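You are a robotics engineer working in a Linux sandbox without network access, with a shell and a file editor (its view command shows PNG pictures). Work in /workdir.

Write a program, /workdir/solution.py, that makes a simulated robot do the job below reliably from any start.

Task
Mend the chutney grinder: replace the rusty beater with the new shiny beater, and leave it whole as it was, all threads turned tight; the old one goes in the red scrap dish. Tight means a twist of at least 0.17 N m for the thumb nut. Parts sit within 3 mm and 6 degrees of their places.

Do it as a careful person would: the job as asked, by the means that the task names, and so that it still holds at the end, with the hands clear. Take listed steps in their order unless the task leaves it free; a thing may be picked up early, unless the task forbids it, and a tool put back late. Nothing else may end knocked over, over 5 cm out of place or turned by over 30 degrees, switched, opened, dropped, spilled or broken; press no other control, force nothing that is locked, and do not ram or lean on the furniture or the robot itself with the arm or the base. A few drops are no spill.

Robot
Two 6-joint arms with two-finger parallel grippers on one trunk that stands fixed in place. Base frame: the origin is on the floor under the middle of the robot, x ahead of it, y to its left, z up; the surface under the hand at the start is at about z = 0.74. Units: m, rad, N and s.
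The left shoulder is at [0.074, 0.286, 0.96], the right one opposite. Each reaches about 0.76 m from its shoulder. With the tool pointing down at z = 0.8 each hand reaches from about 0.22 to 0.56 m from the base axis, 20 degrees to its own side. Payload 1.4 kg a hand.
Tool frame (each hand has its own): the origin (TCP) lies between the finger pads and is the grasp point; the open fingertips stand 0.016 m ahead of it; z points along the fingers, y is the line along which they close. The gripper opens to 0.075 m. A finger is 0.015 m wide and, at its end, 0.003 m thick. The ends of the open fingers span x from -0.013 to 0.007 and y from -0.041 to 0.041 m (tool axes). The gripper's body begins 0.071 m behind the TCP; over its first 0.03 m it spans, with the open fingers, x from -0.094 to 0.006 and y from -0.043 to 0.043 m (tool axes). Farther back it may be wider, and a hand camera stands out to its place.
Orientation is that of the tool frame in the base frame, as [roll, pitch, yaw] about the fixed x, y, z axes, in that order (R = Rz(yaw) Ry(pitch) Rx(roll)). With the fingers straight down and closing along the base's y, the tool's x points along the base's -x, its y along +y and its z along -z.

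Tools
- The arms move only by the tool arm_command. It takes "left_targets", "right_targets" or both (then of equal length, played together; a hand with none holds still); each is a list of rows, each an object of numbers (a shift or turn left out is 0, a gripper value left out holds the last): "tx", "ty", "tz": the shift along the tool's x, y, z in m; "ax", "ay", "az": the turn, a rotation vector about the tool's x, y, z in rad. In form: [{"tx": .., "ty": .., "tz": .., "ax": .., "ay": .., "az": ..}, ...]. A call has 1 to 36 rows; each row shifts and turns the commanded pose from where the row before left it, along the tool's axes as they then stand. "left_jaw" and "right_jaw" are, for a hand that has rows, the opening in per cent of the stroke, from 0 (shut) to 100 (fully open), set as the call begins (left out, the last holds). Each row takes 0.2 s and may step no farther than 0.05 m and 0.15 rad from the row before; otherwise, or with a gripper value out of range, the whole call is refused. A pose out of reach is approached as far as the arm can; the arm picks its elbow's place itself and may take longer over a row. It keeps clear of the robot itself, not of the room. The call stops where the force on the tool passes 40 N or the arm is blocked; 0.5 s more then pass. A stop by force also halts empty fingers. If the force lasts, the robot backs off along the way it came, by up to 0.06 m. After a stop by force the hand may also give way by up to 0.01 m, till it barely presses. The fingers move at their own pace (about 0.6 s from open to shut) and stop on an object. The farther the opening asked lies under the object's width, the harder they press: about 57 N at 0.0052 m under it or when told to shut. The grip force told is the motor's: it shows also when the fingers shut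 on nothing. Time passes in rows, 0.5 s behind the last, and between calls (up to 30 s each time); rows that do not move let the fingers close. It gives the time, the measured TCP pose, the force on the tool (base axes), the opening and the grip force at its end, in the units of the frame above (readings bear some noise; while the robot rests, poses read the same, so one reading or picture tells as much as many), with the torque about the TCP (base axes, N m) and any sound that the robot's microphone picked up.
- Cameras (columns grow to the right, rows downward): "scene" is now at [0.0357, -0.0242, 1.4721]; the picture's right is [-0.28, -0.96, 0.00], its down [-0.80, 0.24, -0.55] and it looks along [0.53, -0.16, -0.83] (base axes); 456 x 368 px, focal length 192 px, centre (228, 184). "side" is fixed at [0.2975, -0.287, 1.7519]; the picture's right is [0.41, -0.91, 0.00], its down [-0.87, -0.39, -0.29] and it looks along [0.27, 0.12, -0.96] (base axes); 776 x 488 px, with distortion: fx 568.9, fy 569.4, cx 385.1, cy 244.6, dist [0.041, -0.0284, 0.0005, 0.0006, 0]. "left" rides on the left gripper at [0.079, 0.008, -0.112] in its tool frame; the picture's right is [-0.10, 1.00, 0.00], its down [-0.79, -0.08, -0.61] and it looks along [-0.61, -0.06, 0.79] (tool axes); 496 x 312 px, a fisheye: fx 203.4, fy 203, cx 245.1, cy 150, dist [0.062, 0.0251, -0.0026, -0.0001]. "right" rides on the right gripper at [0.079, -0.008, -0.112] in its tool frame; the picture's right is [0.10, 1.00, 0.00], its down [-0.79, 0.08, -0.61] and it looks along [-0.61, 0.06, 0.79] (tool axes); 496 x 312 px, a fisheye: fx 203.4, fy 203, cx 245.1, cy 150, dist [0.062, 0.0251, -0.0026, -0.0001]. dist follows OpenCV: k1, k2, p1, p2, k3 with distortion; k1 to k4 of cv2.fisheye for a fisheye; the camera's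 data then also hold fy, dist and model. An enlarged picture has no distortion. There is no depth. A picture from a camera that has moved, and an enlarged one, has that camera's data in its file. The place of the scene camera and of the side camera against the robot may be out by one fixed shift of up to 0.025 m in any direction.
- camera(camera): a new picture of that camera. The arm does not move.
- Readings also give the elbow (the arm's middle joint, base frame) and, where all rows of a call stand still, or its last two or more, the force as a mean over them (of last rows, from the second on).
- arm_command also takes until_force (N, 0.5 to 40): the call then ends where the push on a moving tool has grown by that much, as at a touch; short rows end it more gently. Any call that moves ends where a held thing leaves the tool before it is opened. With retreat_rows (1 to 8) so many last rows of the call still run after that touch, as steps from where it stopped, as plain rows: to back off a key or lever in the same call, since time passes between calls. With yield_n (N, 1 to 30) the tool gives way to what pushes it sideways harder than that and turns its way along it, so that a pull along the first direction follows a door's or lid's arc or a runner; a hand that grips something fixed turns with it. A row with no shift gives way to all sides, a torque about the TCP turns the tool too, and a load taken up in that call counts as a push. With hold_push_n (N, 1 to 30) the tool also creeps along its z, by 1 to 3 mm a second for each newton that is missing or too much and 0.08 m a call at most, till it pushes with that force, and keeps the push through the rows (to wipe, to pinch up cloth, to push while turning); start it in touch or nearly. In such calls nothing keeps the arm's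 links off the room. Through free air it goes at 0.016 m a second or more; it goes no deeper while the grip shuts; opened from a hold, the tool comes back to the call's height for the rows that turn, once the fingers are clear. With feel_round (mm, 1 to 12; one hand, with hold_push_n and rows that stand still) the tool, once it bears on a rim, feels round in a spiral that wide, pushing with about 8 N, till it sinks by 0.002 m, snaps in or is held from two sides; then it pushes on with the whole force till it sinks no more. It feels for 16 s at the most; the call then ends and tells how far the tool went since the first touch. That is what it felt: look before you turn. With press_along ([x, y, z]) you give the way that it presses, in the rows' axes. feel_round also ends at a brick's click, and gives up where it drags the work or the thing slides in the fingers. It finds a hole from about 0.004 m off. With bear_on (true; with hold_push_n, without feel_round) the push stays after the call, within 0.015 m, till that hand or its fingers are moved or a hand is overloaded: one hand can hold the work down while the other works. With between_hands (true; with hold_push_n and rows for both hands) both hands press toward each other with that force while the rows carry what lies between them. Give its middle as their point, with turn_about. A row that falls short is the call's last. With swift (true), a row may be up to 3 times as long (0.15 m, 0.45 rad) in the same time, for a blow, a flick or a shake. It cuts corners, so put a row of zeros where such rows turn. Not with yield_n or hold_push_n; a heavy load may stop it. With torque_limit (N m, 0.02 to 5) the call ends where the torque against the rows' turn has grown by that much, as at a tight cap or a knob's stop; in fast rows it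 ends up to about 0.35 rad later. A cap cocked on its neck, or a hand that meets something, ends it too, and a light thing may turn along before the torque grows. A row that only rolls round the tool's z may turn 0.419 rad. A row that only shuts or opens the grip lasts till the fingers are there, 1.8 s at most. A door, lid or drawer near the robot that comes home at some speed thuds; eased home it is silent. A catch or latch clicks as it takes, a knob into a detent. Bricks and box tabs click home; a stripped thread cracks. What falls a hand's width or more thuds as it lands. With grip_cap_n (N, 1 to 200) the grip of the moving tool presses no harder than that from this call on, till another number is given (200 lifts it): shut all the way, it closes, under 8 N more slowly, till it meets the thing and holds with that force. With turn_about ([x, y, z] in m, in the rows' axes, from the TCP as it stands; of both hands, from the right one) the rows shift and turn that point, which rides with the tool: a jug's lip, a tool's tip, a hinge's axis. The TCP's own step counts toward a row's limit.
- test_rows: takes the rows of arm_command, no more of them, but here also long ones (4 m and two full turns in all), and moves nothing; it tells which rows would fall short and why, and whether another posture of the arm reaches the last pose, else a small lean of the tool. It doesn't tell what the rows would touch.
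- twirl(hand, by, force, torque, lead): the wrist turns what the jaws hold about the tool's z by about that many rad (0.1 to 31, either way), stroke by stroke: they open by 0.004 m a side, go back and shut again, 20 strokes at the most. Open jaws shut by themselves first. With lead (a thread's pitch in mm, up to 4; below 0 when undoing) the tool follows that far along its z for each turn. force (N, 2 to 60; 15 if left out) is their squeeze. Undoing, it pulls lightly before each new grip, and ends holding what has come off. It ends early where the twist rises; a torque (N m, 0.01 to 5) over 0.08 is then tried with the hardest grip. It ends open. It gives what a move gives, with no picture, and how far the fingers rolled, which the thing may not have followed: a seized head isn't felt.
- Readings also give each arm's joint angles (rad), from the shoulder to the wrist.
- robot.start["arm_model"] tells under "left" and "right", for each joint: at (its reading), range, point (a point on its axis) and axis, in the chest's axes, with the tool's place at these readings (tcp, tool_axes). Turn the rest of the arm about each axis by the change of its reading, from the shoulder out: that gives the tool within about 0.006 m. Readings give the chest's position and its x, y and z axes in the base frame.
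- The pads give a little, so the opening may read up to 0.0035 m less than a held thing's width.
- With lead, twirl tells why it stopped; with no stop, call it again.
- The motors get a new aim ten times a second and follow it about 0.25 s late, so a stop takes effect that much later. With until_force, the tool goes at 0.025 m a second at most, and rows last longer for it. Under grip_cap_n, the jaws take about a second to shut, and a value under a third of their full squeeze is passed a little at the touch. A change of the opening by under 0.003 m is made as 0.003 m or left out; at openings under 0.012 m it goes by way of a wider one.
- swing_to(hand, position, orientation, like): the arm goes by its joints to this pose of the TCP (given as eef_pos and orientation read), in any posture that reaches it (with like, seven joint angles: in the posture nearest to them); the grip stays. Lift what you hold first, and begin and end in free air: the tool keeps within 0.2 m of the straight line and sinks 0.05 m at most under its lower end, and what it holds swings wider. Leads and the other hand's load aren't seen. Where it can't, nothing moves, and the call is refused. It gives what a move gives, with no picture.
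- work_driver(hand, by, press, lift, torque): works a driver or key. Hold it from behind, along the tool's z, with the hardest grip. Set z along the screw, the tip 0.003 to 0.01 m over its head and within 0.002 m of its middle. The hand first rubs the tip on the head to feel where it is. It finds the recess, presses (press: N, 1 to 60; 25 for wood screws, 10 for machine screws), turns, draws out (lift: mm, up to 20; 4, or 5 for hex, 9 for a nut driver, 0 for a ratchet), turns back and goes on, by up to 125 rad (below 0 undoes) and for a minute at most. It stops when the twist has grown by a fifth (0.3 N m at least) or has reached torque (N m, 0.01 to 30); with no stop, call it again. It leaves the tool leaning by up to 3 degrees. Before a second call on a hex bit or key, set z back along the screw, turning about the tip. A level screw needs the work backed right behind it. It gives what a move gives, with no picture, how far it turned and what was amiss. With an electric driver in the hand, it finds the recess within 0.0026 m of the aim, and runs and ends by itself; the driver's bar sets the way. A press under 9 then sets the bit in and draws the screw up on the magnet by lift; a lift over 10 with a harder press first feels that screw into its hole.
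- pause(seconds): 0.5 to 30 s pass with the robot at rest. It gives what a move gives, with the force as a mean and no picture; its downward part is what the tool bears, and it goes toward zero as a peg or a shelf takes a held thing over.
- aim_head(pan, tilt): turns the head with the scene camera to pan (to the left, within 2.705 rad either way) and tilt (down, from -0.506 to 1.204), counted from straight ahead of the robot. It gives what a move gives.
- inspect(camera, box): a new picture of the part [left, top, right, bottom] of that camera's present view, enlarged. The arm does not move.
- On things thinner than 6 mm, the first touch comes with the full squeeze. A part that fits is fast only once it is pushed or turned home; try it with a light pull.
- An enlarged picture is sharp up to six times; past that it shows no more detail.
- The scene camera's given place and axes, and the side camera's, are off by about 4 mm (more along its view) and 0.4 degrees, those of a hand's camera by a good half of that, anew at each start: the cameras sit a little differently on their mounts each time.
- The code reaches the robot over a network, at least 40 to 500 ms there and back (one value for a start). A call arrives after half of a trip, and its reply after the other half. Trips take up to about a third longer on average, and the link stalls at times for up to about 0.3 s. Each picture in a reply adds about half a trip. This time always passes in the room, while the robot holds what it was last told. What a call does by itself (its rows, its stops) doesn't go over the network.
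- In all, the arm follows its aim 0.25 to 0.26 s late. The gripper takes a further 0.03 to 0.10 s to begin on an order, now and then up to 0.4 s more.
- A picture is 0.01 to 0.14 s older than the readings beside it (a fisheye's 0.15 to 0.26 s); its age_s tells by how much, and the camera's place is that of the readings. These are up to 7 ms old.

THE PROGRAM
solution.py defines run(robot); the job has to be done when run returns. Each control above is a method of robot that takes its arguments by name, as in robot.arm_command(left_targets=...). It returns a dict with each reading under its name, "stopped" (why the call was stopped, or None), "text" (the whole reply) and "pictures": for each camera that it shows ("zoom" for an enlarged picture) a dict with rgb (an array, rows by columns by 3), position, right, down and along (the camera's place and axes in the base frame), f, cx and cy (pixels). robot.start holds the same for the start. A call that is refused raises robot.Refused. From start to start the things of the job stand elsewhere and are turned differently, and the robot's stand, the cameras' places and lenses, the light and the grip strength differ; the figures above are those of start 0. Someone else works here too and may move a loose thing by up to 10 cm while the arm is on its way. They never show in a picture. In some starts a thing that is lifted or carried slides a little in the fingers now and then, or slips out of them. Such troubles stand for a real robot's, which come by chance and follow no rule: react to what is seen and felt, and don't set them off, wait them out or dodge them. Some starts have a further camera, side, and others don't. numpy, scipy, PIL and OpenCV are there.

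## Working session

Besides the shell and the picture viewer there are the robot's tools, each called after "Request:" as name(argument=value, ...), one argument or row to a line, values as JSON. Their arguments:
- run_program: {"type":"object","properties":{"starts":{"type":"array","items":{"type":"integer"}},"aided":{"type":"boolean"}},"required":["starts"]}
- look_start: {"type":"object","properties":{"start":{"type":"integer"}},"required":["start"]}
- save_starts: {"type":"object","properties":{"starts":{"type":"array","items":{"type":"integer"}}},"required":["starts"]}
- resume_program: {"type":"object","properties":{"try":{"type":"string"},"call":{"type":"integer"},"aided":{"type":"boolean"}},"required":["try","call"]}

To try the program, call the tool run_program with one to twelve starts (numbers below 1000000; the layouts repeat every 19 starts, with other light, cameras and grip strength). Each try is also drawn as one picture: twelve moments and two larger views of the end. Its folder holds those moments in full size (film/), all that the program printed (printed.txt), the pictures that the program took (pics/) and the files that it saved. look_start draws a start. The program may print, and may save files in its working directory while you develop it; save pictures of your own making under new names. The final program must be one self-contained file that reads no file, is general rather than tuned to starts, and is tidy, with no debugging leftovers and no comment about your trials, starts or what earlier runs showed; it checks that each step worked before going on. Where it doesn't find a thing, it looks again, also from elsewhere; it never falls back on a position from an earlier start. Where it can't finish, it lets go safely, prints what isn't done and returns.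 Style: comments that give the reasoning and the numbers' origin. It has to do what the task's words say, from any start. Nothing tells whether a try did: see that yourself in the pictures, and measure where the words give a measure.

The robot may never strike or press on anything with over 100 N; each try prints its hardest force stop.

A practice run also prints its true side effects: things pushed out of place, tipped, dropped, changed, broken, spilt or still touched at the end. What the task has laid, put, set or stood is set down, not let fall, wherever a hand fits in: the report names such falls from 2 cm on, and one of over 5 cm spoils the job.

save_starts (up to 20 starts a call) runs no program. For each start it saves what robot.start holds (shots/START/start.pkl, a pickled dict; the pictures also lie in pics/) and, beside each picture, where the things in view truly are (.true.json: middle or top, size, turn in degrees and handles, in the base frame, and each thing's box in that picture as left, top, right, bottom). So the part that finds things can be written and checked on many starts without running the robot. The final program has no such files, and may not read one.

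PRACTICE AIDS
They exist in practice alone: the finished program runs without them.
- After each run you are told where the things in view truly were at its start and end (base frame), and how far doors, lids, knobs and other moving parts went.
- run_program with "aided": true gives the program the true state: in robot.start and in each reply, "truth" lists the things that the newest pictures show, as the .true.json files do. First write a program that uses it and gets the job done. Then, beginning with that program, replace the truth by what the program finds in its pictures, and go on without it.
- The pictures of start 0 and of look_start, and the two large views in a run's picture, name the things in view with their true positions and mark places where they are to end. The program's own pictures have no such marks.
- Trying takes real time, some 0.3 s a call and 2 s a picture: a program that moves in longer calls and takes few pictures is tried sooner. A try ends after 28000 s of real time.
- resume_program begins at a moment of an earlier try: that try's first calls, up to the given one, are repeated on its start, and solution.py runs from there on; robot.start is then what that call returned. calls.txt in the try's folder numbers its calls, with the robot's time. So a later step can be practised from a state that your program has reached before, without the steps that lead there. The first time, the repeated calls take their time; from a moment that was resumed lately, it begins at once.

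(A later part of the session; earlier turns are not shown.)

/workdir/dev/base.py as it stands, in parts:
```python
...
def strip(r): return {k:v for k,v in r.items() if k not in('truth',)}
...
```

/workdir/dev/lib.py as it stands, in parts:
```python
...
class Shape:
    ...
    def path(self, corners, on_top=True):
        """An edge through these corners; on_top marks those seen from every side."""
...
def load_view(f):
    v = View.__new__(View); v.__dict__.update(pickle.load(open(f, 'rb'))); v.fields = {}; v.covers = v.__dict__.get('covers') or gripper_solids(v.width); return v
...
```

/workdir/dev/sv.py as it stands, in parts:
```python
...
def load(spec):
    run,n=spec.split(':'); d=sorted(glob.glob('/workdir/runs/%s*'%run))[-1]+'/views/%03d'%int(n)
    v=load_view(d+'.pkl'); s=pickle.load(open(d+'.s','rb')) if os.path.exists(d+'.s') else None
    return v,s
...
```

```bash
cd /workdir; cat dev/s.sh; grep -n "" runs/053_start6/out.txt | sed -n '/STEP 2/,$p' | cut -c1-235 | head -120
```

```text
#!/bin/bash
# s.sh RUN [pattern]: compact log of run(s)
cd /workdir; for d in runs/$1*; do echo "== $d"; grep -E "${2:-^(S|STEP|calib|ERR|jar|twist|DONE|NOTE)}" $d/out.txt | sed 's/fit \[\([0-9.]*\)[^]]*\]/f\1/; s/  */ /g; s/\[ /[/g' | cut -c1-${3:-170}; done
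94:STEP 2 bring the jar between the hands t132.1 cpu 44
95:jar move right False 3.141592653589793 0.25 [ 0.3978 -0.0275  0.    ] -1.2612799609896004 -> [ 0.41 -0.09  0.  ] -3.961897402027128
96:  . r t133.3 n1 {'swing': 1} [ 0.485  -0.2775  0.808 ] e [ 0.3 -0.4 -1.1] [-0.1  0.2 -0.2] F [ 4.5  0.1 -1.1] T [0.   0.05 0.02] w 0.0327 g 0.0 
97:  . r t138.4 n22 {'jaw': 53.33} [ 0.3984 -0.0305  0.9288] e [-0.  -1.3  0.8] [ 0.2 -0.2 -0.2] F [-4.5 -3.1 -1.4] T [-0.05 -0.03 -0.04] w 0.0399 g 0.0 
98:  view 29 r
99:S r v29 jar [ 0.3986 -0.0283  0.7415] y-67 t0.5 fit [0.72, 0.72, 0.72, 0.72, 0.64, 0.6, 0.58, 0.54, 0.47, 0.46, 0.45, 0.46, 0.41] dguess [ 0.8 -0.8  1.5] dtrue [-3.3 -3.2  2. ] y5 t0
100:  . r t141.8 n1  [ 0.3987 -0.0316  0.9108] e [-0.6 -1.6  2.8] [-0.1  0.  -0.2] F [-0.8 -0.2  1.4] T [-0.05  0.02 -0.06] w 0.0399 g 0.0 
101:  . r t143.4 n5  [ 0.3994 -0.0311  0.8842] e [ 0.1 -1.   1.1] [-0.1  0.  -0.2] F [-0.2 -0.7  0.5] T [-0.05 -0.01 -0.01] w 0.0399 g 0.0 
102:  . r t144.4 n2  [ 0.3988 -0.0308  0.8825] e [-0.5 -0.7 -0.5] [-0.2  0.1 -0.1] F [1.4 0.3 1.1] T [-0.06  0.05 -0.05] w 0.0399 g 0.1 
103:  . r t145.5 n2  [ 0.4001 -0.0299  0.8833] e [0.8 0.2 0.2] [-0.  -0.1 -0.2] F [-5.3 -2.2 -1. ] T [-0.01 -0.01 -0.03] w 0.0399 g 0.0 
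104:  . r t146.9 n3 {'jaw': 0.0} [ 0.3996 -0.0292  0.8832] e [0.3 0.9 0.1] [-0.1 -0.1 -0.3] F [-1.7 -1.4 -0. ] T [-0.04  0.02  0.  ] w 0.0132 g 56.1 ['heard: pop']
105:  . r t154.7 n36  [ 0.4183 -0.0827  0.8877] e [9.6 5.9 4.6] [ 1.  -2.5  5.1] F [-0.4 -0.4  2.4] T [-0.18  0.1   0.11] w 0.0132 g 55.6 
106:  . r t155.9 n3  [ 0.4188 -0.085   0.8876] e [10.1  3.6  4.5] [ 0.8 -2.6  0.8] F [ 0.2 -0.5  4.2] T [-0.21  0.1   0.11] w 0.0132 g 56.6 
107:  . r t156.9 n2  [ 0.4152 -0.0861  0.8863] e [6.5 2.5 3.2] [ 1.  -2.6  0.5] F [4.5 2.2 5.4] T [-0.1   0.18  0.09] w 0.0132 g 56.2 
108:  . r t158.0 n2  [ 0.4155 -0.0871  0.8865] e [6.7 1.5 3.5] [ 1.  -2.8  0.3] F [6.2 3.7 6.1] T [-0.16  0.17  0.05] w 0.0132 g 56.6 
109:  . r t159.4 n3 {'jaw': 53.33} [ 0.4074 -0.0917  0.8833] e [-1.3 -3.   0.2] [ 0.2 -1.   0.1] F [-0.8 -0.2  0.6] T [-0.01 -0.07 -0.02] w 0.0403 g 0.1 
110:  . r t160.6 n3  [ 0.4043 -0.094   0.925 ] e [-4.4 -5.4 -3. ] [-0.3 -0.1 -0.1] F [-0.5  0.6 -2.2] T [-0.02 -0.08 -0.01] w 0.0403 g 0.0 
111:  . r t161.4 n1  [ 0.4044 -0.094   0.9251] e [-4.3 -5.4 -2.9] [-0.3 -0.1 -0.1] F [ 0.5  0.6 -1.5] T [-0.02 -0.07 -0.01] w 0.0403 g 0.1 
112:  view 30 r
113:S r v30 jar [ 0.4216 -0.0861  0.7429] y134 t0.1 fit [0.7, 0.7, 0.7, 0.69, 0.66, 0.61, 0.59, 0.47, 0.44, 0.42, 0.42, 0.4, 0.4] dguess [4.8 2.4 2.9] dtrue [-2.6 -2.2  3.4] y82 t0
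114:STEP 3 hold the jar t161.4 cpu 50
115:  . r t165.1 n1 {'swing': 1} [ 0.4093 -0.0889  0.9287] e [ 0.6 -0.3  0.6] [-0.1 -0.3  0.1] F [-4.1 -2.5 -1.3] T [ 0.   -0.02  0.01] w 0.0403 g 0.0 
116:  . r t168.7 n15  [ 0.2721 -0.3108  0.9995] e [ 2.1 -0.8 -0.5] [-0.4 -0.3 -0.6] F [ 2.  -0.3  0.5] T [-0.06 -0.02 -0.03] w 0.0403 g 0.1 
117:  . l t169.6 n1 {'swing': 1} [0.2648 0.312  0.9914] e [-0.1  0.1  0.1] [-0.1 -0.  -0. ] F [-2.7  0.4 -1.2] T [-0.02 -0.01 -0.01] w 0.0749 g 0.1 
118:  . l t174.2 n20  [ 0.4162 -0.0922  0.9468] e [-0.8 -0.8  1.6] [-0.3 -0.2  0.4] F [-4.2  4.9 -1.7] T [-0.01 -0.03  0.  ] w 0.0749 g 0.1 
119:  view 31 l
120:S l v31 jar [ 0.4202 -0.0918  0.7437] y133 t0.2 fit [0.68, 0.68, 0.68, 0.68, 0.56, 0.56, 0.54, 0.52, 0.53, 0.49, 0.43, 0.4, 0.39] dguess [-1.4 -5.7  0.9] dtrue [-4.  -7.9  4.2] y81 t0
121:  . l t177.6 n1 {'swing': 1} [ 0.4171 -0.0924  0.946 ] e [ 0.1 -1.   0.8] [-0.3 -0.2  0.4] F [-2.8  5.1 -1. ] T [-0.03 -0.02  0.  ] w 0.0749 g 0.1 
122:  . l t180.6 n11 {'jaw': 66.67} [ 0.3445 -0.011   0.8849] e [-0.1  0.8 -0.1] [0.1 0.2 0.2] F [-0.1 -0.8  0. ] T [0.04 0.   0.02] w 0.0502 g 0.2 
123:  . l t182.8 n8  [ 0.3443 -0.0117  0.8206] e [-0.3  0.1  0.6] [0.  0.1 0.1] F [ 0.6 -0.9  1.4] T [ 0.06 -0.03 -0.04] w 0.0502 g 0.0 
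124:  . l t184.4 n3 {'jaw': 0.0} [ 0.3443 -0.0118  0.8208] e [-0.3  0.   0.8] [0.  0.1 0.1] F [-0.3  0.   0.4] T [ 0.02 -0.01 -0.02] w 0.0 g 42.9 
125:  . l t186.1 n3 {'jaw': 66.67} [ 0.3443 -0.0119  0.8209] e [-0.3 -0.1  0.9] [0.  0.1 0.1] F [-0.1  0.  -0.2] T [ 0.01 -0.01 -0.02] w 0.0502 g 0.1 
126:  . l t187.5 n4  [ 0.3443 -0.0117  0.8842] e [-0.4  0.1 -0.8] [-0.1  0.   0.1] F [ 0.2  0.3 -3.9] T [-0.05 -0.02 -0.01] w 0.0502 g 0.0 
127:  . l t188.3 n1 {'swing': 1} [ 0.3441 -0.012   0.8843] e [-0.6 -0.2 -0.7] [-0.1  0.   0.1] F [ 0.5 -0.1 -3.3] T [-0.04 -0.02  0.03] w 0.0502 g 0.1 
128:  . l t191.1 n11  [ 0.4159 -0.0972  0.9473] e [ 0.3 -0.2  1.2] [-0.3 -0.3 -0.2] F [-1.7  2.6 -0.5] T [-0.01 -0.05 -0.01] w 0.0502 g 0.0 
129:  view 32 l
130:S l v32 jar [ 0.4201 -0.0919  0.7439] y134 t0.3 fit [0.67, 0.67, 0.67, 0.67, 0.58, 0.58, 0.55, 0.52, 0.53, 0.44, 0.42, 0.4, 0.41] dguess [-0.1 -0.1  0.1] dtrue [-4.1 -8.   4.4] y82 t0
131:  . l t194.3 n1 {'swing': 1} [ 0.4159 -0.0973  0.9474] e [ 0.3 -0.3  1.3] [-0.3 -0.3 -0.2] F [-3.1  3.1 -1.5] T [-0.03  0.   -0.02] w 0.0502 g 0.1 
132:  . l t197.1 n11 {'jaw': 66.67} [ 0.3443 -0.0122  0.8846] e [ 0.4  0.3 -0.4] [0.3 0.  0. ] F [-0.6 -0.3  1.1] T [-0.01  0.04  0.  ] w 0.0502 g 0.0 
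133:  . l t199.4 n8  [ 0.344  -0.0123  0.8201] e [0.  0.3 0.1] [ 0.2 -0.  -0.1] F [-0.3 -0.2  2.6] T [ 0.03  0.02 -0.01] w 0.0502 g 0.1 
134:  . l t200.8 n3 {'jaw': 0.0} [ 0.3441 -0.013   0.8206] e [ 0.1 -0.5  0.6] [ 0.1 -0.1 -0.2] F [ 0.2 -0.2  0.5] T [0.03 0.02 0.02] w 0.0 g 29.7 
135:  . l t202.4 n3 {'jaw': 66.67} [ 0.3444 -0.0125  0.8201] e [0.4 0.  0.1] [ 0.2 -0.1 -0. ] F [-0.5 -0.3  0.6] T [ 0.   -0.03 -0.02] w 0.0495 g 0.0 
136:  . l t203.8 n4  [ 0.3442 -0.0124  0.8845] e [ 0.2  0.1 -0.5] [ 0.2 -0.1 -0.1] F [-0.7  0.1 -3. ] T [-0.06 -0.02 -0.02] w 0.0495 g 0.1 
137:  . l t204.7 n1 {'swing': 1} [ 0.3444 -0.0124  0.8847] e [ 0.4  0.1 -0.3] [ 0.2 -0.1 -0.1] F [-0.1 -0.3 -2.7] T [-0.04 -0.04 -0.01] w 0.0495 g 0.0 
138:  . l t207.5 n11  [ 0.4161 -0.0977  0.9474] e [ 0.6 -0.6  1.1] [-0.4 -0.3  0.2] F [-1.3  1.8 -0.2] T [-0.04 -0.02  0.02] w 0.0495 g 0.0 
139:  view 33 l
140:S l v33 jar [ 0.4197 -0.0917  0.7438] y134 t0.5 fit [0.68, 0.67, 0.68, 0.67, 0.58, 0.57, 0.54, 0.52, 0.53, 0.44, 0.43, 0.4, 0.41] dguess [-0.4  0.2 -0.1] dtrue [-4.5 -7.8  4.3] y82 t0
141:  . l t210.7 n1 {'swing': 1} [ 0.4159 -0.0976  0.9474] e [ 0.4 -0.5  1.1] [-0.3 -0.3  0.2] F [-3.8  4.2 -1. ] T [-0.04 -0.03  0.03] w 0.0495 g 0.0 
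142:  . l t213.5 n11 {'jaw': 66.67} [ 0.3444 -0.0121  0.8851] e [ 0.6 -0.1  0.1] [-0.   0.1 -0.1] F [-1.1  0.4  0.4] T [ 0.03  0.02 -0.01] w 0.0495 g 0.1 
143:  . l t215.7 n8  [ 0.3429 -0.0117  0.8201] e [-0.9  0.3  0.1] [ 0.2  0.2 -0.1] F [-0.3  1.1  2.4] T [-0.01  0.05 -0.01] w 0.0495 g 0.0 
144:  . l t217.1 n3 {'jaw': 0.0} [ 0.3437 -0.0128  0.8216] e [-0.1 -0.8  1.6] [-0.1 -0.  -0.2] F [ 0.4 -0.4 -0.4] T [ 0.   -0.01 -0.01] w 0.0 g 39.5 
145:  . l t218.7 n3 {'jaw': 66.67} [ 0.3432 -0.0117  0.821 ] e [-0.6  0.3  1. ] [-0.   0.  -0.2] F [-0.  -0.3  0. ] T [ 0.   -0.01  0.  ] w 0.0498 g 0.0 
146:  . l t220.1 n4  [ 0.3426 -0.0122  0.8848] e [-1.2 -0.2 -0.2] [-0.   0.  -0.2] F [ 0.7  0.2 -3.8] T [-0.05 -0.06 -0.02] w 0.0498 g 0.0 
147:  . l t220.9 n1 {'swing': 1} [ 0.3436 -0.0119  0.8849] e [-0.2  0.1 -0.1] [-0.1 -0.  -0.1] F [-1.9  1.3  0.4] T [-0.01 -0.03  0.02] w 0.0498 g 0.1 
148:  . l t223.8 n11  [ 0.4161 -0.0965  0.9478] e [1.  0.4 1.6] [-0.2 -0.3 -0.2] F [-2.2  2.8 -0.6] T [ 0.01 -0.02  0.01] w 0.0498 g 0.1 
149:  view 34 l
150:S l v34 jar [ 0.4198 -0.0919  0.7439] y134 t0.3 fit [0.68, 0.68, 0.68, 0.67, 0.56, 0.57, 0.54, 0.52, 0.53, 0.44, 0.42, 0.42, 0.4] dguess [ 0.2 -0.2  0.1] dtrue [-4.3 -8.   4.4] y82 t0
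151:  . l t227.1 n1 {'swing': 1} [ 0.4161 -0.0966  0.9478] e [1.  0.3 1.6] [-0.2 -0.3 -0.2] F [-3.3  4.  -1.2] T [ 0.   -0.01 -0.04] w 0.0498 g 0.0 
152:  . l t230.0 n11 {'jaw': 66.67} [ 0.3425 -0.0134  0.8843] e [-0.4 -0.1 -0.7] [ 0.4  0.1 -0.1] F [ 1.5 -1.2 -0.8] T [-0.01  0.03 -0.02] w 0.0498 g 0.1 
153:  . l t232.2 n8  [ 0.3427 -0.0127  0.8205] e [-0.2  0.6  0.5] [ 0.3  0.  -0.1] F [-0.4 -0.3  3.5] T [0.09 0.04 0.  ] w 0.0498 g 0.0 
154:  . l t233.6 n3 {'jaw': 0.0} [ 0.3436 -0.0132  0.821 ] e [0.7 0.2 1. ] [-0.2 -0.1 -0.1] F [-0.6  0.3  2.1] T [-0.05  0.    0.01] w 0.0 g 41.7 
155:  . l t235.2 n3 {'jaw': 66.67} [ 0.343  -0.0132  0.8202] e [0.1 0.1 0.2] [-0.1 -0.1 -0.1] F [-0.7  0.4  1. ] T [-0.03  0.01  0.  ] w 0.0505 g 0.1 
156:  . l t236.7 n4  [ 0.3437 -0.0127  0.8844] e [ 0.8  0.6 -0.6] [-0.1 -0.  -0.1] F [ 1.8 -1.9 -3.4] T [-0.01 -0.04  0.  ] w 0.0505 g 0.1 
157:ERROR Traceback (most recent call last):
158:  File "solution.py", line 2358, in run
159:    try: globals().get("before_step", lambda *a: 0)(job, i); job.attempt(step)
160:                                                             ~~~~~~~~~~~^^^^^^
161:  File "solution.py", line 1639, in attempt
162:    return step()
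163:  File "solution.py", line 1884, in hold_jar
164:    raise Failed("the left hand gets no hold of the jar's handle")
165:<run_path>.Failed: the left hand gets no hold of the jar's handle
166:
167:  . r t238.1 n3 {'jaw': 75.07} [ 0.2712 -0.3097  1.    ] e [1.2 0.3 0. ] [ 0.  -0.2 -0.2] F [1.8 0.2 1.2] T [-0.04 -0.01 -0.06] w 0.0561 g 0.2 
```

View /workdir/runs/053_start6/film.png

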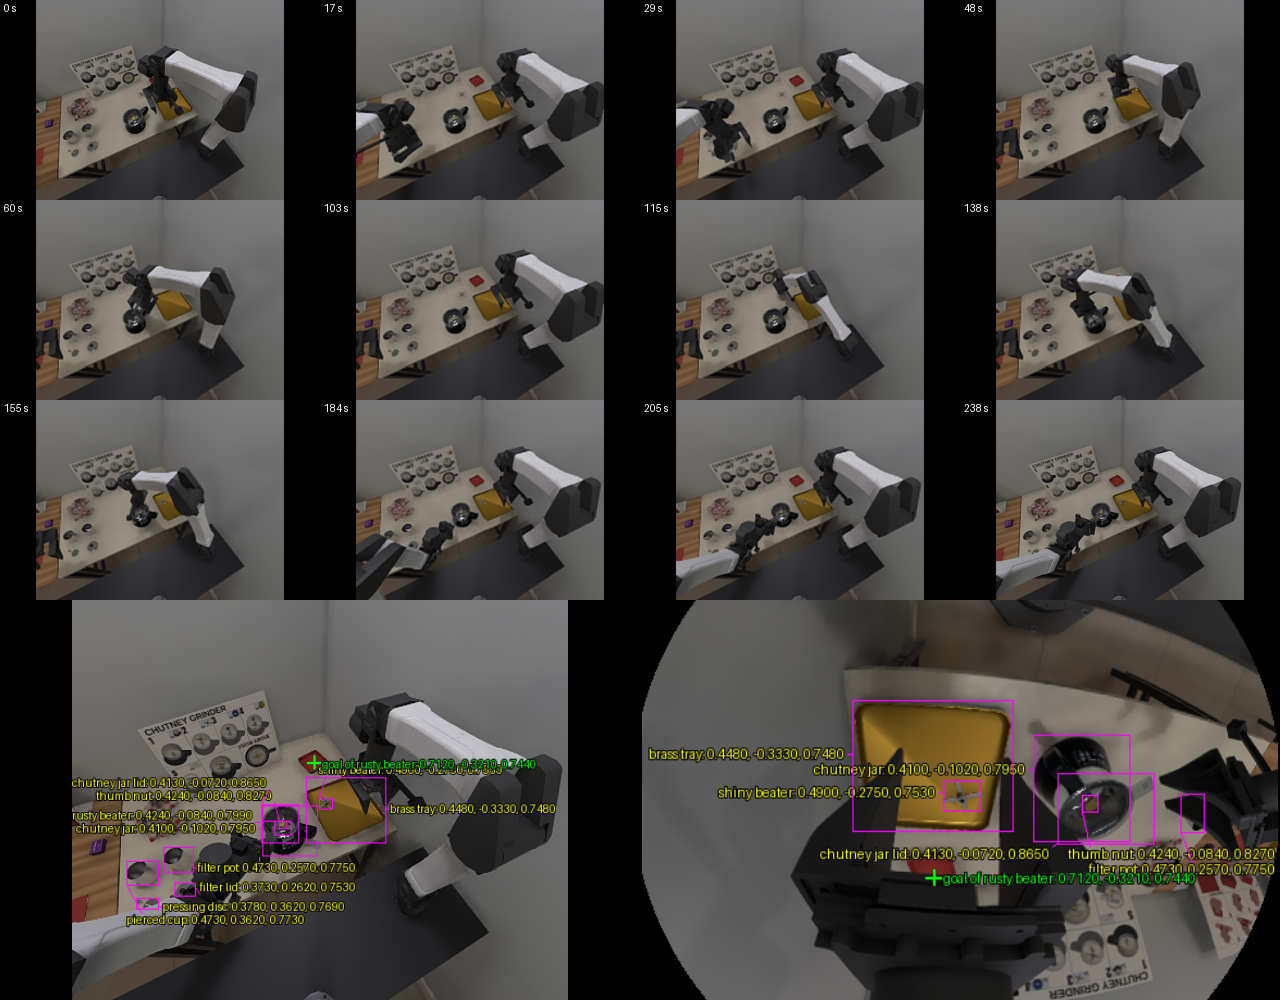

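```bash
cd /workdir && python3 - <<'EOF'
import glob,re
n=0;g=0
for f in sorted(glob.glob('runs/0[2-5]*_start*/out.txt')):
    step=None;has=False
    for l in open(f):
        if l.startswith('STEP'): step=int(l.split()[1])
        if step in (2,13):
            has=True
            if "'jaw': 0.0" in l: g+=1
            if 'pop' in l or 'snap' in l: print(f,step,l.strip()[:200])
    n+=has
print(n,g)
EOF
grep -l "pop" runs/044_*/calls.txt runs/051_*/calls.txt | head -3; head -5 runs/051_start60/calls.txt | cut -c1-250
for s in 0 1 2 3; do echo "== $s"; grep -E "^(STEP|NOTE|TUM|PLAN|ERR|<run)" runs/053_start$s/out.txt | sed 's/  */ /g' | sed -n '/DROP/,$p' | cut -c1-170; done
```

```text
runs/053_start6/out.txt 2 . r t146.9 n3 {'jaw': 0.0} [ 0.3996 -0.0292  0.8832] e [0.3 0.9 0.1] [-0.1 -0.1 -0.3] F [-1.7 -1.4 -0. ] T [-0.04  0.02  0.  ] w 0.0132 g 56.1 ['heard: pop']
68 161
1 0.8 s swing_to
2 3.0 s arm_command
3 3.7 s swing_to
4 5.5 s arm_command
5 6.9 s arm_command
== 0
NOTE DROP thumb nut 0.15 [ 0.4085 -0.1121 0.89 ] 0.023783586301766572
NOTE the thumb nut slipped out of the fingers
TUM thumb nut v40 out [ 0.3737 -0.1484 0.7609] tilt 65 fit 0.35 true [0.422, -0.117, 0.798] 90 [-48. -31. -37.]
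TUM thumb nut v44 IN [ 0.4405 -0.0862 0.7996] tilt 121 fit 0.41 true [0.421, -0.117, 0.798] 90 [19. 31. 2.]
TUM thumb nut v48 out [ 0.3756 -0.1506 0.7615] tilt 64 fit 0.34 true [0.421, -0.116, 0.798] 90 [-45. -35. -36.]
TUM thumb nut v52 IN [ 0.4561 -0.0944 0.8285] tilt 127 fit 0.40 true [0.422, -0.116, 0.798] 90 [34. 22. 31.]
TUM thumb nut v56 out [ 0.4935 -0.2044 0.749 ] tilt 0 fit 0.00 true [0.422, -0.116, 0.798] 90 [ 71. -88. -49.]
TUM thumb nut v60 out [ 0.3406 -0.335 0.7535] tilt 81 fit 0.36 true [0.421, -0.116, 0.798] 90 [ -80. -219. -45.]
TUM thumb nut v64 out [ 0.3696 -0.0933 0.7918] tilt 106 fit 0.36 true [0.421, -0.116, 0.798] 90 [-51. 23. -6.]
TUM thumb nut v68 out [ 0.5028 -0.3313 0.7536] tilt 82 fit 0.31 true [0.421, -0.116, 0.798] 90 [ 82. -215. -44.]
TUM thumb nut v72 out [ 0.4489 -0.1322 0.7945] tilt 75 fit 0.42 true [0.421, -0.116, 0.798] 90 [ 28. -16. -3.]
TUM thumb nut v76 out [ 0.4178 -0.0601 0.7828] tilt 63 fit 0.50 true [0.421, -0.116, 0.798] 90 [ -3. 56. -15.]
TUM thumb nut v80 out [ 0.4099 -0.4343 0.7568] tilt 62 fit 0.43 true [0.421, -0.116, 0.798] 90 [ -11. -318. -41.]
TUM thumb nut v84 out [ 0.5935 -0.2044 0.749 ] tilt 0 fit 0.00 true [0.421, -0.116, 0.798] 90 [172. -88. -49.]
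TUM thumb nut v88 out [ 0.4837 -0.0555 0.7799] tilt 90 fit 0.39 true [0.421, -0.116, 0.798] 90 [ 63. 60. -18.]
TUM thumb nut v92 out [ 0.4536 -0.4319 0.757 ] tilt 96 fit 0.35 true [0.421, -0.116, 0.798] 90 [ 33. -316. -41.]
TUM thumb nut v96 out [ 0.5714 -0.3603 0.7495] tilt 119 fit 0.42 true [0.421, -0.116, 0.798] 90 [ 150. -244. -49.]
TUM thumb nut v100 out [ 0.5935 -0.1044 0.749 ] tilt 0 fit 0.00 true [0.421, -0.116, 0.798] 90 [172. 12. -49.]
TUM thumb nut v104 out [ 0.5935 -0.4044 0.749 ] tilt 0 fit 0.00 true [0.422, -0.116, 0.798] 90 [ 171. -288. -49.]
TUM thumb nut v108 out [ 0.6526 -0.0438 0.792 ] tilt 23 fit 0.43 true [0.422, -0.116, 0.798] 90 [231. 72. -6.]
TUM thumb nut v112 out [ 0.4217 -0.5433 0.7628] tilt 132 fit 0.51 true [0.422, -0.116, 0.798] 90 [ -0. -427. -35.]
PLAN cost 0.50 yaw -1.43 lean 0.90 side 0.15 w 0.0228 room 3.4 margin 0.80 [ 0.4196 -0.5359 0.77 ]
ERROR Traceback (most recent call last):
<run_path>.Slipped: the thumb nut slipped out of the fingers
<run_path>.Failed: the right hand has no clear way to [ 0.35 -0.45 0.86]
== 1
NOTE DROP thumb nut 0.25 [ 0.4026 -0.1314 0.8911] 0.04152862671352539
NOTE the thumb nut slipped out of the fingers
TUM thumb nut v40 out [ 0.3958 -0.1713 0.7488] tilt 180 fit 0.86 true [0.399, -0.173, 0.749] 180 [-3. 2. -0.]
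PLAN cost 0.92 yaw 1.34 lean 0.90 side -0.00 w 0.0228 room 6.9 margin 0.68 [ 0.394 -0.1787 0.7561]
TUM thumb nut v46 out [ 0.3622 -0.3164 0.7558] tilt 67 fit 0.36 true [0.368, -0.317, 0.756] 90 [-6. 1. -0.]
TUM thumb nut v50 out [ 0.3919 -0.1516 0.7482] tilt 74 fit 0.42 true [0.368, -0.317, 0.756] 90 [ 24. 165. -8.]
TUM thumb nut v54 out [ 0.3647 -0.3168 0.7538] tilt 145 fit 0.38 true [0.368, -0.317, 0.756] 90 [-3. 0. -2.]
TUM thumb nut v58 out [ 0.369 -0.213 0.749] tilt 0 fit 0.00 true [0.368, -0.317, 0.756] 90 [ 1. 104. -7.]
TUM thumb nut v62 out [ 0.369 -0.413 0.753] tilt 0 fit 0.00 true [0.368, -0.317, 0.756] 90 [ 1. -96. -3.]
TUM thumb nut v66 IN [ 0.4499 -0.0668 0.797 ] tilt 113 fit 0.42 true [0.368, -0.317, 0.756] 90 [ 82. 250. 41.]
TUM thumb nut v70 out [ 0.459 -0.2764 0.7614] tilt 103 fit 0.33 true [0.368, -0.317, 0.756] 90 [91. 41. 5.]
TUM thumb nut v74 out [ 0.4314 -0.2711 0.7564] tilt 84 fit 0.31 true [0.368, -0.317, 0.756] 90 [63. 46. 0.]
TUM thumb nut v78 out [ 0.4854 -0.4197 0.7545] tilt 120 fit 0.35 true [0.368, -0.317, 0.756] 90 [ 117. -103. -2.]
TUM thumb nut v82 out [ 0.3797 -0.0811 0.7878] tilt 111 fit 0.41 true [0.368, -0.317, 0.756] 90 [ 12. 236. 32.]
TUM thumb nut v86 out [ 0.5558 -0.2975 0.7615] tilt 58 fit 0.39 true [0.368, -0.317, 0.756] 90 [188. 20. 5.]
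TUM thumb nut v90 out [ 0.5091 -0.0965 0.7788] tilt 61 fit 0.37 true [0.368, -0.317, 0.756] 90 [141. 221. 23.]
TUM thumb nut v94 out [ 0.5659 -0.3573 0.7505] tilt 117 fit 0.52 true [0.368, -0.317, 0.756] 90 [198. -40. -6.]
PLAN cost 0.95 yaw -1.57 lean 0.10 side 0.46 w 0.017 room 10.1 margin 0.64 [ 0.5611 -0.3572 0.7624]
TUM thumb nut v98 out [ 0.5739 -0.3572 0.749 ] tilt 0 fit 0.00 true [0.369, -0.317, 0.756] 90 [205. -40. -7.]
TUM thumb nut v102 out [ 0.4205 -0.3822 0.7648] tilt 77 fit 0.38 true [0.369, -0.317, 0.756] 90 [ 52. -65. 9.]
TUM thumb nut v106 out [ 0.5573 -0.3556 0.763 ] tilt 117 fit 0.42 true [0.369, -0.317, 0.756] 90 [188. -39. 7.]
TUM thumb nut v110 out [ 0.4208 -0.382 0.7642] tilt 77 fit 0.37 true [0.369, -0.317, 0.756] 90 [ 52. -65. 8.]
TUM thumb nut v114 out [ 0.7479 -0.3562 0.7499] tilt 40 fit 0.61 true [0.369, -0.317, 0.756] 90 [379. -39. -6.]
PLAN cost 0.46 yaw -0.04 lean 0.90 side -0.33 w 0.0228 room -1.9 margin 0.22 [ 0.7404 -0.3535 0.7609]
TUM thumb nut v118 out [ 0.8173 -0.3361 0.7619] tilt 30 fit 0.59 true [0.369, -0.317, 0.756] 90 [448. -19. 6.]
PLAN none
ERROR Traceback (most recent call last):
<run_path>.Slipped: the thumb nut slipped out of the fingers
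<run_path>.Failed: the thumb nut has fallen where the fingers can't get at it
== 2
NOTE DROP collar 0.15 [ 0.4566 -0.0887 0.8897] 0.002278836369425655
NOTE the collar slipped out of the fingers
TUM collar v45 out [ 0.4818 -0.1492 0.7475] tilt 91 fit 0.42 true None None 
TUM collar v49 IN [ 0.4602 -0.0879 0.8153] tilt 179 fit 0.78 true [0.463, -0.089, 0.813] 0 [-3. 1. 2.]
STEP 7 put the rusty beater in the scrap dish t558.1 cpu 86
STEP 8 fit the shiny beater t592.0 cpu 89
NOTE room 0.9695608734407559 0.00406276153319059
NOTE room 0.9667072536112349 0.003922987373111202
STEP 9 fit the collar t640.3 cpu 92
NOTE room 0.838008369384414 0.00836339010563144
STEP 10 screw on the thumb nut t666.5 cpu 93
NOTE DROP thumb nut 0.95 [ 0.4394 -0.1014 0.8867] 0.024699546708644375
NOTE the thumb nut slipped out of the fingers
TUM thumb nut v71 IN [ 0.476 -0.0464 0.8148] tilt 67 fit 0.44 true [0.442, -0.095, 0.798] 90 [34. 49. 17.]
TUM thumb nut v75 out [ 0.4212 -0.0881 0.7805] tilt 63 fit 0.35 true [0.442, -0.095, 0.798] 90 [-21. 7. -17.]
TUM thumb nut v79 IN [ 0.4767 -0.0459 0.8117] tilt 68 fit 0.44 true [0.442, -0.095, 0.798] 90 [35. 49. 14.]
TUM thumb nut v83 out [ 0.4215 -0.1044 0.7852] tilt 73 fit 0.38 true [0.443, -0.094, 0.798] 90 [-21. -10. -13.]
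TUM thumb nut v87 out [ 0.4118 -0.1329 0.7562] tilt 70 fit 0.35 true [0.443, -0.094, 0.798] 90 [-31. -39. -42.]
TUM thumb nut v91 out [0.4424 0.0158 0.749 ] tilt 0 fit 0.00 true [0.443, -0.094, 0.798] 90 [ -1. 110. -49.]
TUM thumb nut v95 out [ 0.5536 -0.0589 0.7682] tilt 48 fit 0.42 true [0.443, -0.094, 0.798] 90 [111. 35. -30.]
TUM thumb nut v99 out [ 0.5948 -0.2226 0.751 ] tilt 86 fit 0.33 true [0.443, -0.095, 0.798] 90 [ 152. -128. -47.]
TUM thumb nut v103 out [ 0.5586 -0.0136 0.7494] tilt 122 fit 0.57 true [0.443, -0.095, 0.798] 90 [116. 81. -49.]
PLAN cost 0.70 yaw 0.85 lean 0.40 side -0.27 w 0.0228 room 7.9 margin 0.39 [ 0.5545 -0.0141 0.7619]
TUM thumb nut v107 out [ 0.5309 -0.0304 0.7955] tilt 124 fit 0.53 true [0.443, -0.095, 0.798] 90 [88. 65. -3.]
PLAN cost 0.63 yaw 0.78 lean 0.40 side 0.04 w 0.0228 room 4.8 margin 0.44 [ 0.5289 -0.0328 0.8055]
TUM thumb nut v111 out [ 0.5899 -0.0704 0.7563] tilt 116 fit 0.42 true [0.443, -0.095, 0.798] 90 [147. 25. -42.]
TUM thumb nut v115 IN [ 0.4776 -0.0476 0.8145] tilt 66 fit 0.43 true [0.443, -0.095, 0.798] 90 [35. 47. 16.]
TUM thumb nut v119 out [ 0.5854 -0.0669 0.7596] tilt 116 fit 0.39 true [0.443, -0.095, 0.798] 90 [142. 28. -38.]
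TUM thumb nut v123 IN [ 0.5 -0.0671 0.8015] tilt 65 fit 0.43 true [0.443, -0.095, 0.798] 90 [57. 28. 3.]
TUM thumb nut v127 out [ 0.4715 -0.0706 0.7612] tilt 121 fit 0.40 true [0.443, -0.095, 0.798] 90 [ 28. 24. -37.]
TUM thumb nut v131 out [0.6943 0.0092 0.7911] tilt 155 fit 0.46 true [0.443, -0.095, 0.798] 90 [251. 104. -7.]
TUM thumb nut v135 out [ 0.4778 -0.1041 0.7576] tilt 117 fit 0.41 true [0.443, -0.095, 0.798] 90 [ 35. -9. -40.]
TUM thumb nut v139 out [ 0.4074 -0.0876 0.7752] tilt 109 fit 0.38 true [0.443, -0.095, 0.798] 90 [-36. 7. -23.]
TUM thumb nut v143 out [ 0.6362 -0.1252 0.749 ] tilt 0 fit 0.00 true [0.443, -0.095, 0.798] 90 [193. -30. -49.]
TUM thumb nut v147 out [ 0.8057 -0.0433 0.771 ] tilt 130 fit 0.62 true [0.443, -0.095, 0.798] 90 [363. 52. -27.]
PLAN none
ERROR Traceback (most recent call last):
<run_path>.Slipped: the thumb nut slipped out of the fingers
<run_path>.Failed: the thumb nut has fallen where the fingers can't get at it
== 3
NOTE DROP collar 0.25 [ 0.4081 -0.1177 0.8905] 0.030144321307079835
NOTE the collar slipped out of the fingers
TUM collar v45 out [ 0.3576 -0.2219 0.7497] tilt 87 fit 0.42 true [0.413, -0.12, 0.791] 0 [ -55. -102. -41.]
TUM collar v49 out [ 0.3843 -0.3355 0.7491] tilt 78 fit 0.52 true [0.413, -0.12, 0.791] 0 [ -29. -216. -42.]
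PLAN none
ERROR Traceback (most recent call last):
<run_path>.Slipped: the collar slipped out of the fingers
<run_path>.Failed: the collar has fallen where the fingers can't get at it
```

```bash
cd /workdir && for s in 4 5 7 8 9 10 11; do echo "== $s"; grep -E "^(STEP|NOTE [^r]|TUM|PLAN|<run)" runs/053_start$s/out.txt | sed 's/  */ /g' | sed -n '/DROP/,$p' | cut -c1-150 | awk '/^TUM/ && / out / {c++; if (c>3) next} !/^TUM/ {c=0} {print}'; done
```

```text
== 4
NOTE DROP rusty beater 0.1 [ 0.4291 -0.1085 0.9065] 0.027795608495302257
NOTE the rusty beater slipped out of the fingers
TUM rusty beater v48 out [ 0.523 -0.1748 0.749 ] tilt 0 fit 0.00 true [0.426, -0.094, 0.799] 17 [ 97. -81. -50.]
TUM rusty beater v52 out [ 0.423 -0.1748 0.749 ] tilt 0 fit 0.00 true [0.426, -0.094, 0.799] 17 [ -3. -81. -50.]
TUM rusty beater v56 out [ 0.523 -0.1748 0.749 ] tilt 0 fit 0.00 true [0.426, -0.095, 0.799] 17 [ 97. -80. -50.]
TUM rusty beater v64 IN [ 0.4251 -0.0967 0.7989] tilt 17 fit 0.67 true [0.426, -0.095, 0.799] 17 [-1. -2. -0.]
PLAN cost 0.05 yaw -0.26 lean 0.60 side -0.04 w 0.0169 room 3.9 margin 1.06 [ 0.4195 -0.0946 0.811 ]
TUM rusty beater v70 out [ 0.5753 -0.2784 0.7514] tilt 1 fit 0.83 true [0.576, -0.277, 0.749] 0 [-1. -1. 2.]
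STEP 8 fit the shiny beater t871.6 cpu 613
STEP 9 fit the collar t908.6 cpu 615
STEP 10 screw on the thumb nut t949.0 cpu 617
NOTE DROP thumb nut 0.85 [ 0.3711 -0.1307 0.9011] 0.05638887037810507
NOTE the thumb nut slipped out of the fingers
TUM thumb nut v89 IN [ 0.3857 -0.1161 0.8077] tilt 171 fit 0.81 true [0.386, -0.115, 0.807] 171 [-0. -1. 1.]
PLAN cost 0.95 yaw 0.85 lean -0.30 side -0.01 w 0.0228 room 1.4 margin 0.15 [ 0.3882 -0.1129 0.8175]
<run_path>.Slipped: the thumb nut slipped out of the fingers
<run_path>.Failed: the right hand can't reach [ 0.348 -0.139 0.879]
== 5
NOTE DROP rusty beater 0.2 [ 0.4538 -0.1295 0.8973] 0.057953839300839166
NOTE the rusty beater slipped out of the fingers
TUM rusty beater v46 out [ 0.5108 -0.1592 0.7492] tilt 180 fit 0.82 true [0.51, -0.152, 0.749] 180 [ 1. -7. 0.]
PLAN cost 0.94 yaw -1.37 lean -0.40 side 0.00 w 0.0169 room 13.3 margin 0.44 [ 0.5117 -0.1642 0.7665]
TUM rusty beater v52 out [ 0.6267 -0.306 0.7548] tilt 2 fit 0.50 true [0.624, -0.295, 0.753] 180 [ 3. -11. 2.]
STEP 8 fit the shiny beater t545.8 cpu 249
STEP 9 fit the collar t608.6 cpu 251
NOTE DROP collar 0.85 [ 0.3932 -0.1226 0.9003] 0.04342975757052149
NOTE the collar slipped out of the fingers
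TUM collar v61 IN [ 0.3979 -0.0714 0.7997] tilt 77 fit 0.52 true [0.417, -0.103, 0.796] 90 [-19. 32. 4.]
PLAN cost 0.86 yaw -0.77 lean 0.10 side 0.23 w 0.009 room -0.5 margin 0.78 [ 0.3962 -0.0731 0.81 ]
TUM collar v65 IN [ 0.4413 -0.0595 0.8144] tilt 64 fit 0.49 true [0.416, -0.103, 0.796] 90 [25. 44. 18.]
TUM collar v69 out [ 0.3757 -0.089 0.7909] tilt 114 fit 0.43 true [0.416, -0.103, 0.796] 90 [-40. 14. -5.]
TUM collar v73 IN [ 0.3981 -0.0713 0.7914] tilt 81 fit 0.51 true [0.416, -0.103, 0.796] 90 [-18. 32. -5.]
PLAN cost 0.84 yaw -0.80 lean 0.40 side 0.15 w 0.009 room -1.0 margin 0.61 [ 0.3948 -0.0701 0.8056]
TUM collar v77 IN [ 0.4647 -0.0727 0.8175] tilt 64 fit 0.49 true [0.407, -0.092, 0.815] 94 [58. 19. 2.]
TUM collar v81 out [ 0.4199 -0.0583 0.7487] tilt 65 fit 0.49 true [0.408, -0.091, 0.815] 93 [ 12. 33. -66.]
TUM collar v85 IN [ 0.4681 -0.0738 0.8063] tilt 111 fit 0.47 true [0.408, -0.092, 0.814] 94 [60. 18. -8.]
TUM collar v89 out [ 0.4198 -0.0621 0.7565] tilt 70 fit 0.51 true [0.408, -0.092, 0.814] 93 [ 12. 30. -57.]
PLAN none
<run_path>.Slipped: the collar slipped out of the fingers
<run_path>.Failed: the collar has fallen where the fingers can't get at it
== 7
NOTE DROP lid 0.3 [ 0.4059 -0.1476 0.9111] 0.05944800131670458
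NOTE the lid slipped out of the fingers
<run_path>.Failed: the lid lies out of reach
== 8
NOTE DROP rusty beater 0.7 [ 0.5043 -0.2308 0.9223] 0.17044514587619222
NOTE the rusty beater slipped out of the fingers
TUM rusty beater v46 out [ 0.5754 -0.3244 0.749 ] tilt 0 fit 0.00 true [0.503, -0.241, 0.758] 13 [ 72. -83. -9.]
TUM rusty beater v50 out [ 0.5003 -0.3176 0.79 ] tilt 115 fit 0.40 true [0.503, -0.241, 0.758] 13 [ -3. -77. 32.]
TUM rusty beater v54 out [ 0.5998 -0.2986 0.7676] tilt 65 fit 0.44 true [0.503, -0.241, 0.758] 13 [ 97. -58. 10.]
TUM rusty beater v70 IN [ 0.448 -0.0864 0.8403] tilt 121 fit 0.32 true [0.503, -0.241, 0.758] 13 [-55. 155. 82.]
PLAN cost 0.05 yaw -1.13 lean -0.00 side 0.11 w 0.0169 room 8.7 margin 0.82 [ 0.5001 -0.2396 0.7772]
TUM rusty beater v88 out [ 0.6457 -0.3346 0.7548] tilt 1 fit 0.71 true [0.646, -0.34, 0.753] 0 [-0. 5. 2.]
STEP 8 fit the shiny beater t1059.1 cpu 1062
STEP 9 fit the collar t1125.3 cpu 1064
STEP 10 screw on the thumb nut t1156.9 cpu 1065
STEP 11 tighten the thumb nut t1393.2 cpu 1070
STEP 12 shut the lid t1429.0 cpu 1070
NOTE DROP lid 0.5 [ 0.3743 -0.2333 0.9981] 0.14927784060669977
NOTE the lid slipped out of the fingers
<run_path>.Slipped: the lid slipped out of the fingers
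<run_path>.Failed: the right hand can't reach [ 0.402 -0.117 1.038]
== 9
NOTE DROP thumb nut 0.9 [ 0.3904 -0.1186 0.9018] 0.03956424664346445
NOTE the thumb nut slipped out of the fingers
TUM thumb nut v58 IN [ 0.4489 -0.0558 0.7986] tilt 105 fit 0.41 true [0.407, -0.12, 0.798] 90 [42. 64. 1.]
TUM thumb nut v62 out [ 0.3892 -0.094 0.7557] tilt 106 fit 0.35 true [0.407, -0.12, 0.798] 90 [-18. 26. -42.]
TUM thumb nut v66 IN [ 0.4306 -0.0457 0.7979] tilt 75 fit 0.42 true [0.407, -0.12, 0.798] 90 [24. 74. -0.]
TUM thumb nut v70 out [ 0.3905 -0.0781 0.7887] tilt 117 fit 0.40 true [0.407, -0.12, 0.798] 90 [-16. 42. -9.]
TUM thumb nut v74 out [ 0.4775 -0.0816 0.7498] tilt 108 fit 0.35 true [0.407, -0.12, 0.798] 90 [ 70. 38. -48.]
<run_path>.Slipped: the thumb nut slipped out of the fingers
<run_path>.Failed: the right arm is blocked on its way to [0.4 0.02 0.9 ]
== 10
NOTE DROP shiny beater 0.5 [ 0.5502 -0.2614 0.7996] None
NOTE the shiny beater slipped out of the fingers
TUM shiny beater v27 out [ 0.4014 -0.2245 0.7782] tilt 84 fit 0.33 true [0.553, -0.264, 0.751] 14 [-152. 40. 27.]
TUM shiny beater v31 out [ 0.2724 -0.276 0.7486] tilt 168 fit 0.37 true [0.553, -0.264, 0.751] 14 [-281. -12. -2.]
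TUM shiny beater v35 out [ 0.4031 -0.223 0.7738] tilt 87 fit 0.33 true [0.553, -0.264, 0.751] 14 [-150. 41. 23.]
PLAN cost 0.06 yaw -0.05 lean 0.10 side -0.00 w 0.0169 room 20.3 margin 0.37 [ 0.5499 -0.261 0.7645]
TUM shiny beater v49 out [ 0.4363 -0.2719 0.7511] tilt 0 fit 0.72 true [0.439, -0.275, 0.753] 0 [-3. 3. -2.]
STEP 2 bring the jar between the hands t468.2 cpu 571
STEP 3 hold the jar t491.4 cpu 576
STEP 4 take off the lid t519.1 cpu 580
STEP 5 take off the thumb nut t551.1 cpu 583
STEP 6 take off the collar t764.4 cpu 585
NOTE DROP collar 0.6 [ 0.3771 -0.186 0.8905] 0.10677987099367789
NOTE the collar slipped out of the fingers
TUM collar v70 out [ 0.3374 -0.2173 0.7486] tilt 90 fit 0.43 true [0.378, -0.195, 0.745] 0 [-41. -22. 4.]
TUM collar v74 out [ 0.3523 -0.3626 0.749 ] tilt 0 fit 0.00 true [0.378, -0.195, 0.745] 0 [ -26. -168. 4.]
TUM collar v78 out [ 0.3547 -0.2178 0.749 ] tilt 90 fit 0.43 true [0.378, -0.195, 0.745] 0 [-23. -23. 4.]
TUM collar v86 IN [ 0.4501 -0.0763 0.7999] tilt 62 fit 0.52 true [0.378, -0.195, 0.745] 0 [ 72. 119. 55.]
PLAN cost 0.18 yaw 0.05 lean -0.00 side -0.27 w 0.0186 room -0.9 margin 0.12 [ 0.4509 -0.0734 0.81 ]
TUM collar v90 IN [ 0.4565 -0.0596 0.8025] tilt 68 fit 0.50 true [0.378, -0.195, 0.745] 0 [ 79. 135. 57.]
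TUM collar v94 out [ 0.4781 -0.0803 0.751 ] tilt 64 fit 0.43 true [0.378, -0.195, 0.745] 0 [100. 115. 6.]
TUM collar v98 IN [ 0.455 -0.0491 0.7908] tilt 115 fit 0.49 true [0.378, -0.195, 0.745] 0 [ 77. 146. 46.]
TUM collar v102 out [ 0.4688 -0.087 0.7714] tilt 117 fit 0.41 true [0.378, -0.195, 0.745] 0 [ 91. 108. 26.]
TUM collar v106 out [ 0.4537 -0.2178 0.7563] tilt 92 fit 0.46 true [0.378, -0.195, 0.745] 0 [ 76. -23. 11.]
STEP 7 put the rusty beater in the scrap dish t1228.0 cpu 733
STEP 8 fit the shiny beater t1259.0 cpu 736
STEP 9 fit the collar t1294.4 cpu 737
STEP 10 screw on the thumb nut t1320.5 cpu 738
STEP 11 tighten the thumb nut t1534.7 cpu 741
STEP 12 shut the lid t1564.7 cpu 741
STEP 13 put the jar back t1605.2 cpu 746
== 11
NOTE DROP collar 0.9 [ 0.3914 -0.099 0.9007] 0.020884487079481477
NOTE the collar slipped out of the fingers
TUM collar v57 IN [ 0.3934 -0.0997 0.8088] tilt 155 fit 0.71 true [0.395, -0.099, 0.809] 26 [-2. -1. -0.]
PLAN cost 0.05 yaw 0.61 lean 0.10 side -0.03 w 0.0186 room 6.6 margin 0.73 [ 0.3932 -0.0994 0.8194]
TUM collar v63 out [ 0.3553 -0.2818 0.7504] tilt 1 fit 0.83 true [0.359, -0.281, 0.749] 0 [-4. -1. 1.]
STEP 10 screw on the thumb nut t709.3 cpu 96
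NOTE DROP thumb nut 1.0 [ 0.3807 -0.106 0.887 ] 0.033947945063165
NOTE the thumb nut slipped out of the fingers
TUM thumb nut v75 IN [ 0.4461 -0.0602 0.7966] tilt 74 fit 0.44 true [0.384, -0.096, 0.798] 90 [62. 36. -1.]
TUM thumb nut v79 out [ 0.3722 -0.0781 0.7609] tilt 71 fit 0.38 true [0.384, -0.096, 0.798] 90 [-12. 18. -37.]
TUM thumb nut v83 IN [ 0.4472 -0.0615 0.7958] tilt 73 fit 0.44 true [0.384, -0.096, 0.798] 90 [63. 35. -2.]
TUM thumb nut v87 out [ 0.368 -0.0898 0.7728] tilt 70 fit 0.39 true [0.385, -0.096, 0.798] 90 [-17. 6. -25.]
TUM thumb nut v91 out [ 0.3634 -0.1345 0.7525] tilt 71 fit 0.34 true [0.385, -0.096, 0.798] 90 [-22. -38. -45.]
<run_path>.Slipped: the thumb nut slipped out of the fingers
<run_path>.Failed: the right arm is blocked on its way to [0.4 0.02 0.9 ]
```

```bash
cd /workdir && cat > dev/tv.py <<'EOF'
# tv.py run:firstnum ... : the four pictures of a tumbled search
import sys; sys.path.insert(0,'/workdir/dev')
from lib import *
from PIL import Image, ImageDraw
rows=[]
for a in sys.argv[1:]:
    r,n=a.split(':'); D=pickle.load(open('/workdir/runs/%s/views/%03d.t'%(r,int(n)),'rb')); row=[]
    for k in (D['nums']+[None]*4)[:4]:
        if k is None: row.append(np.zeros((320,320,3),np.uint8)); continue
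        v=load_view('/workdir/runs/%s/views/%03d.pkl'%(r,k)); im=v.rgb
        row.append(cv2.resize((255*(im/255.)**0.7).astype(np.uint8),(320,320),interpolation=cv2.INTER_AREA))
    rows.append(np.hstack(row))
Image.fromarray(np.vstack(rows)).save('/tmp/m.png')
EOF
python3 dev/tv.py 053_start0:44 053_start1:46 053_start2:71 053_start5:61
```

```text
(no output)
```

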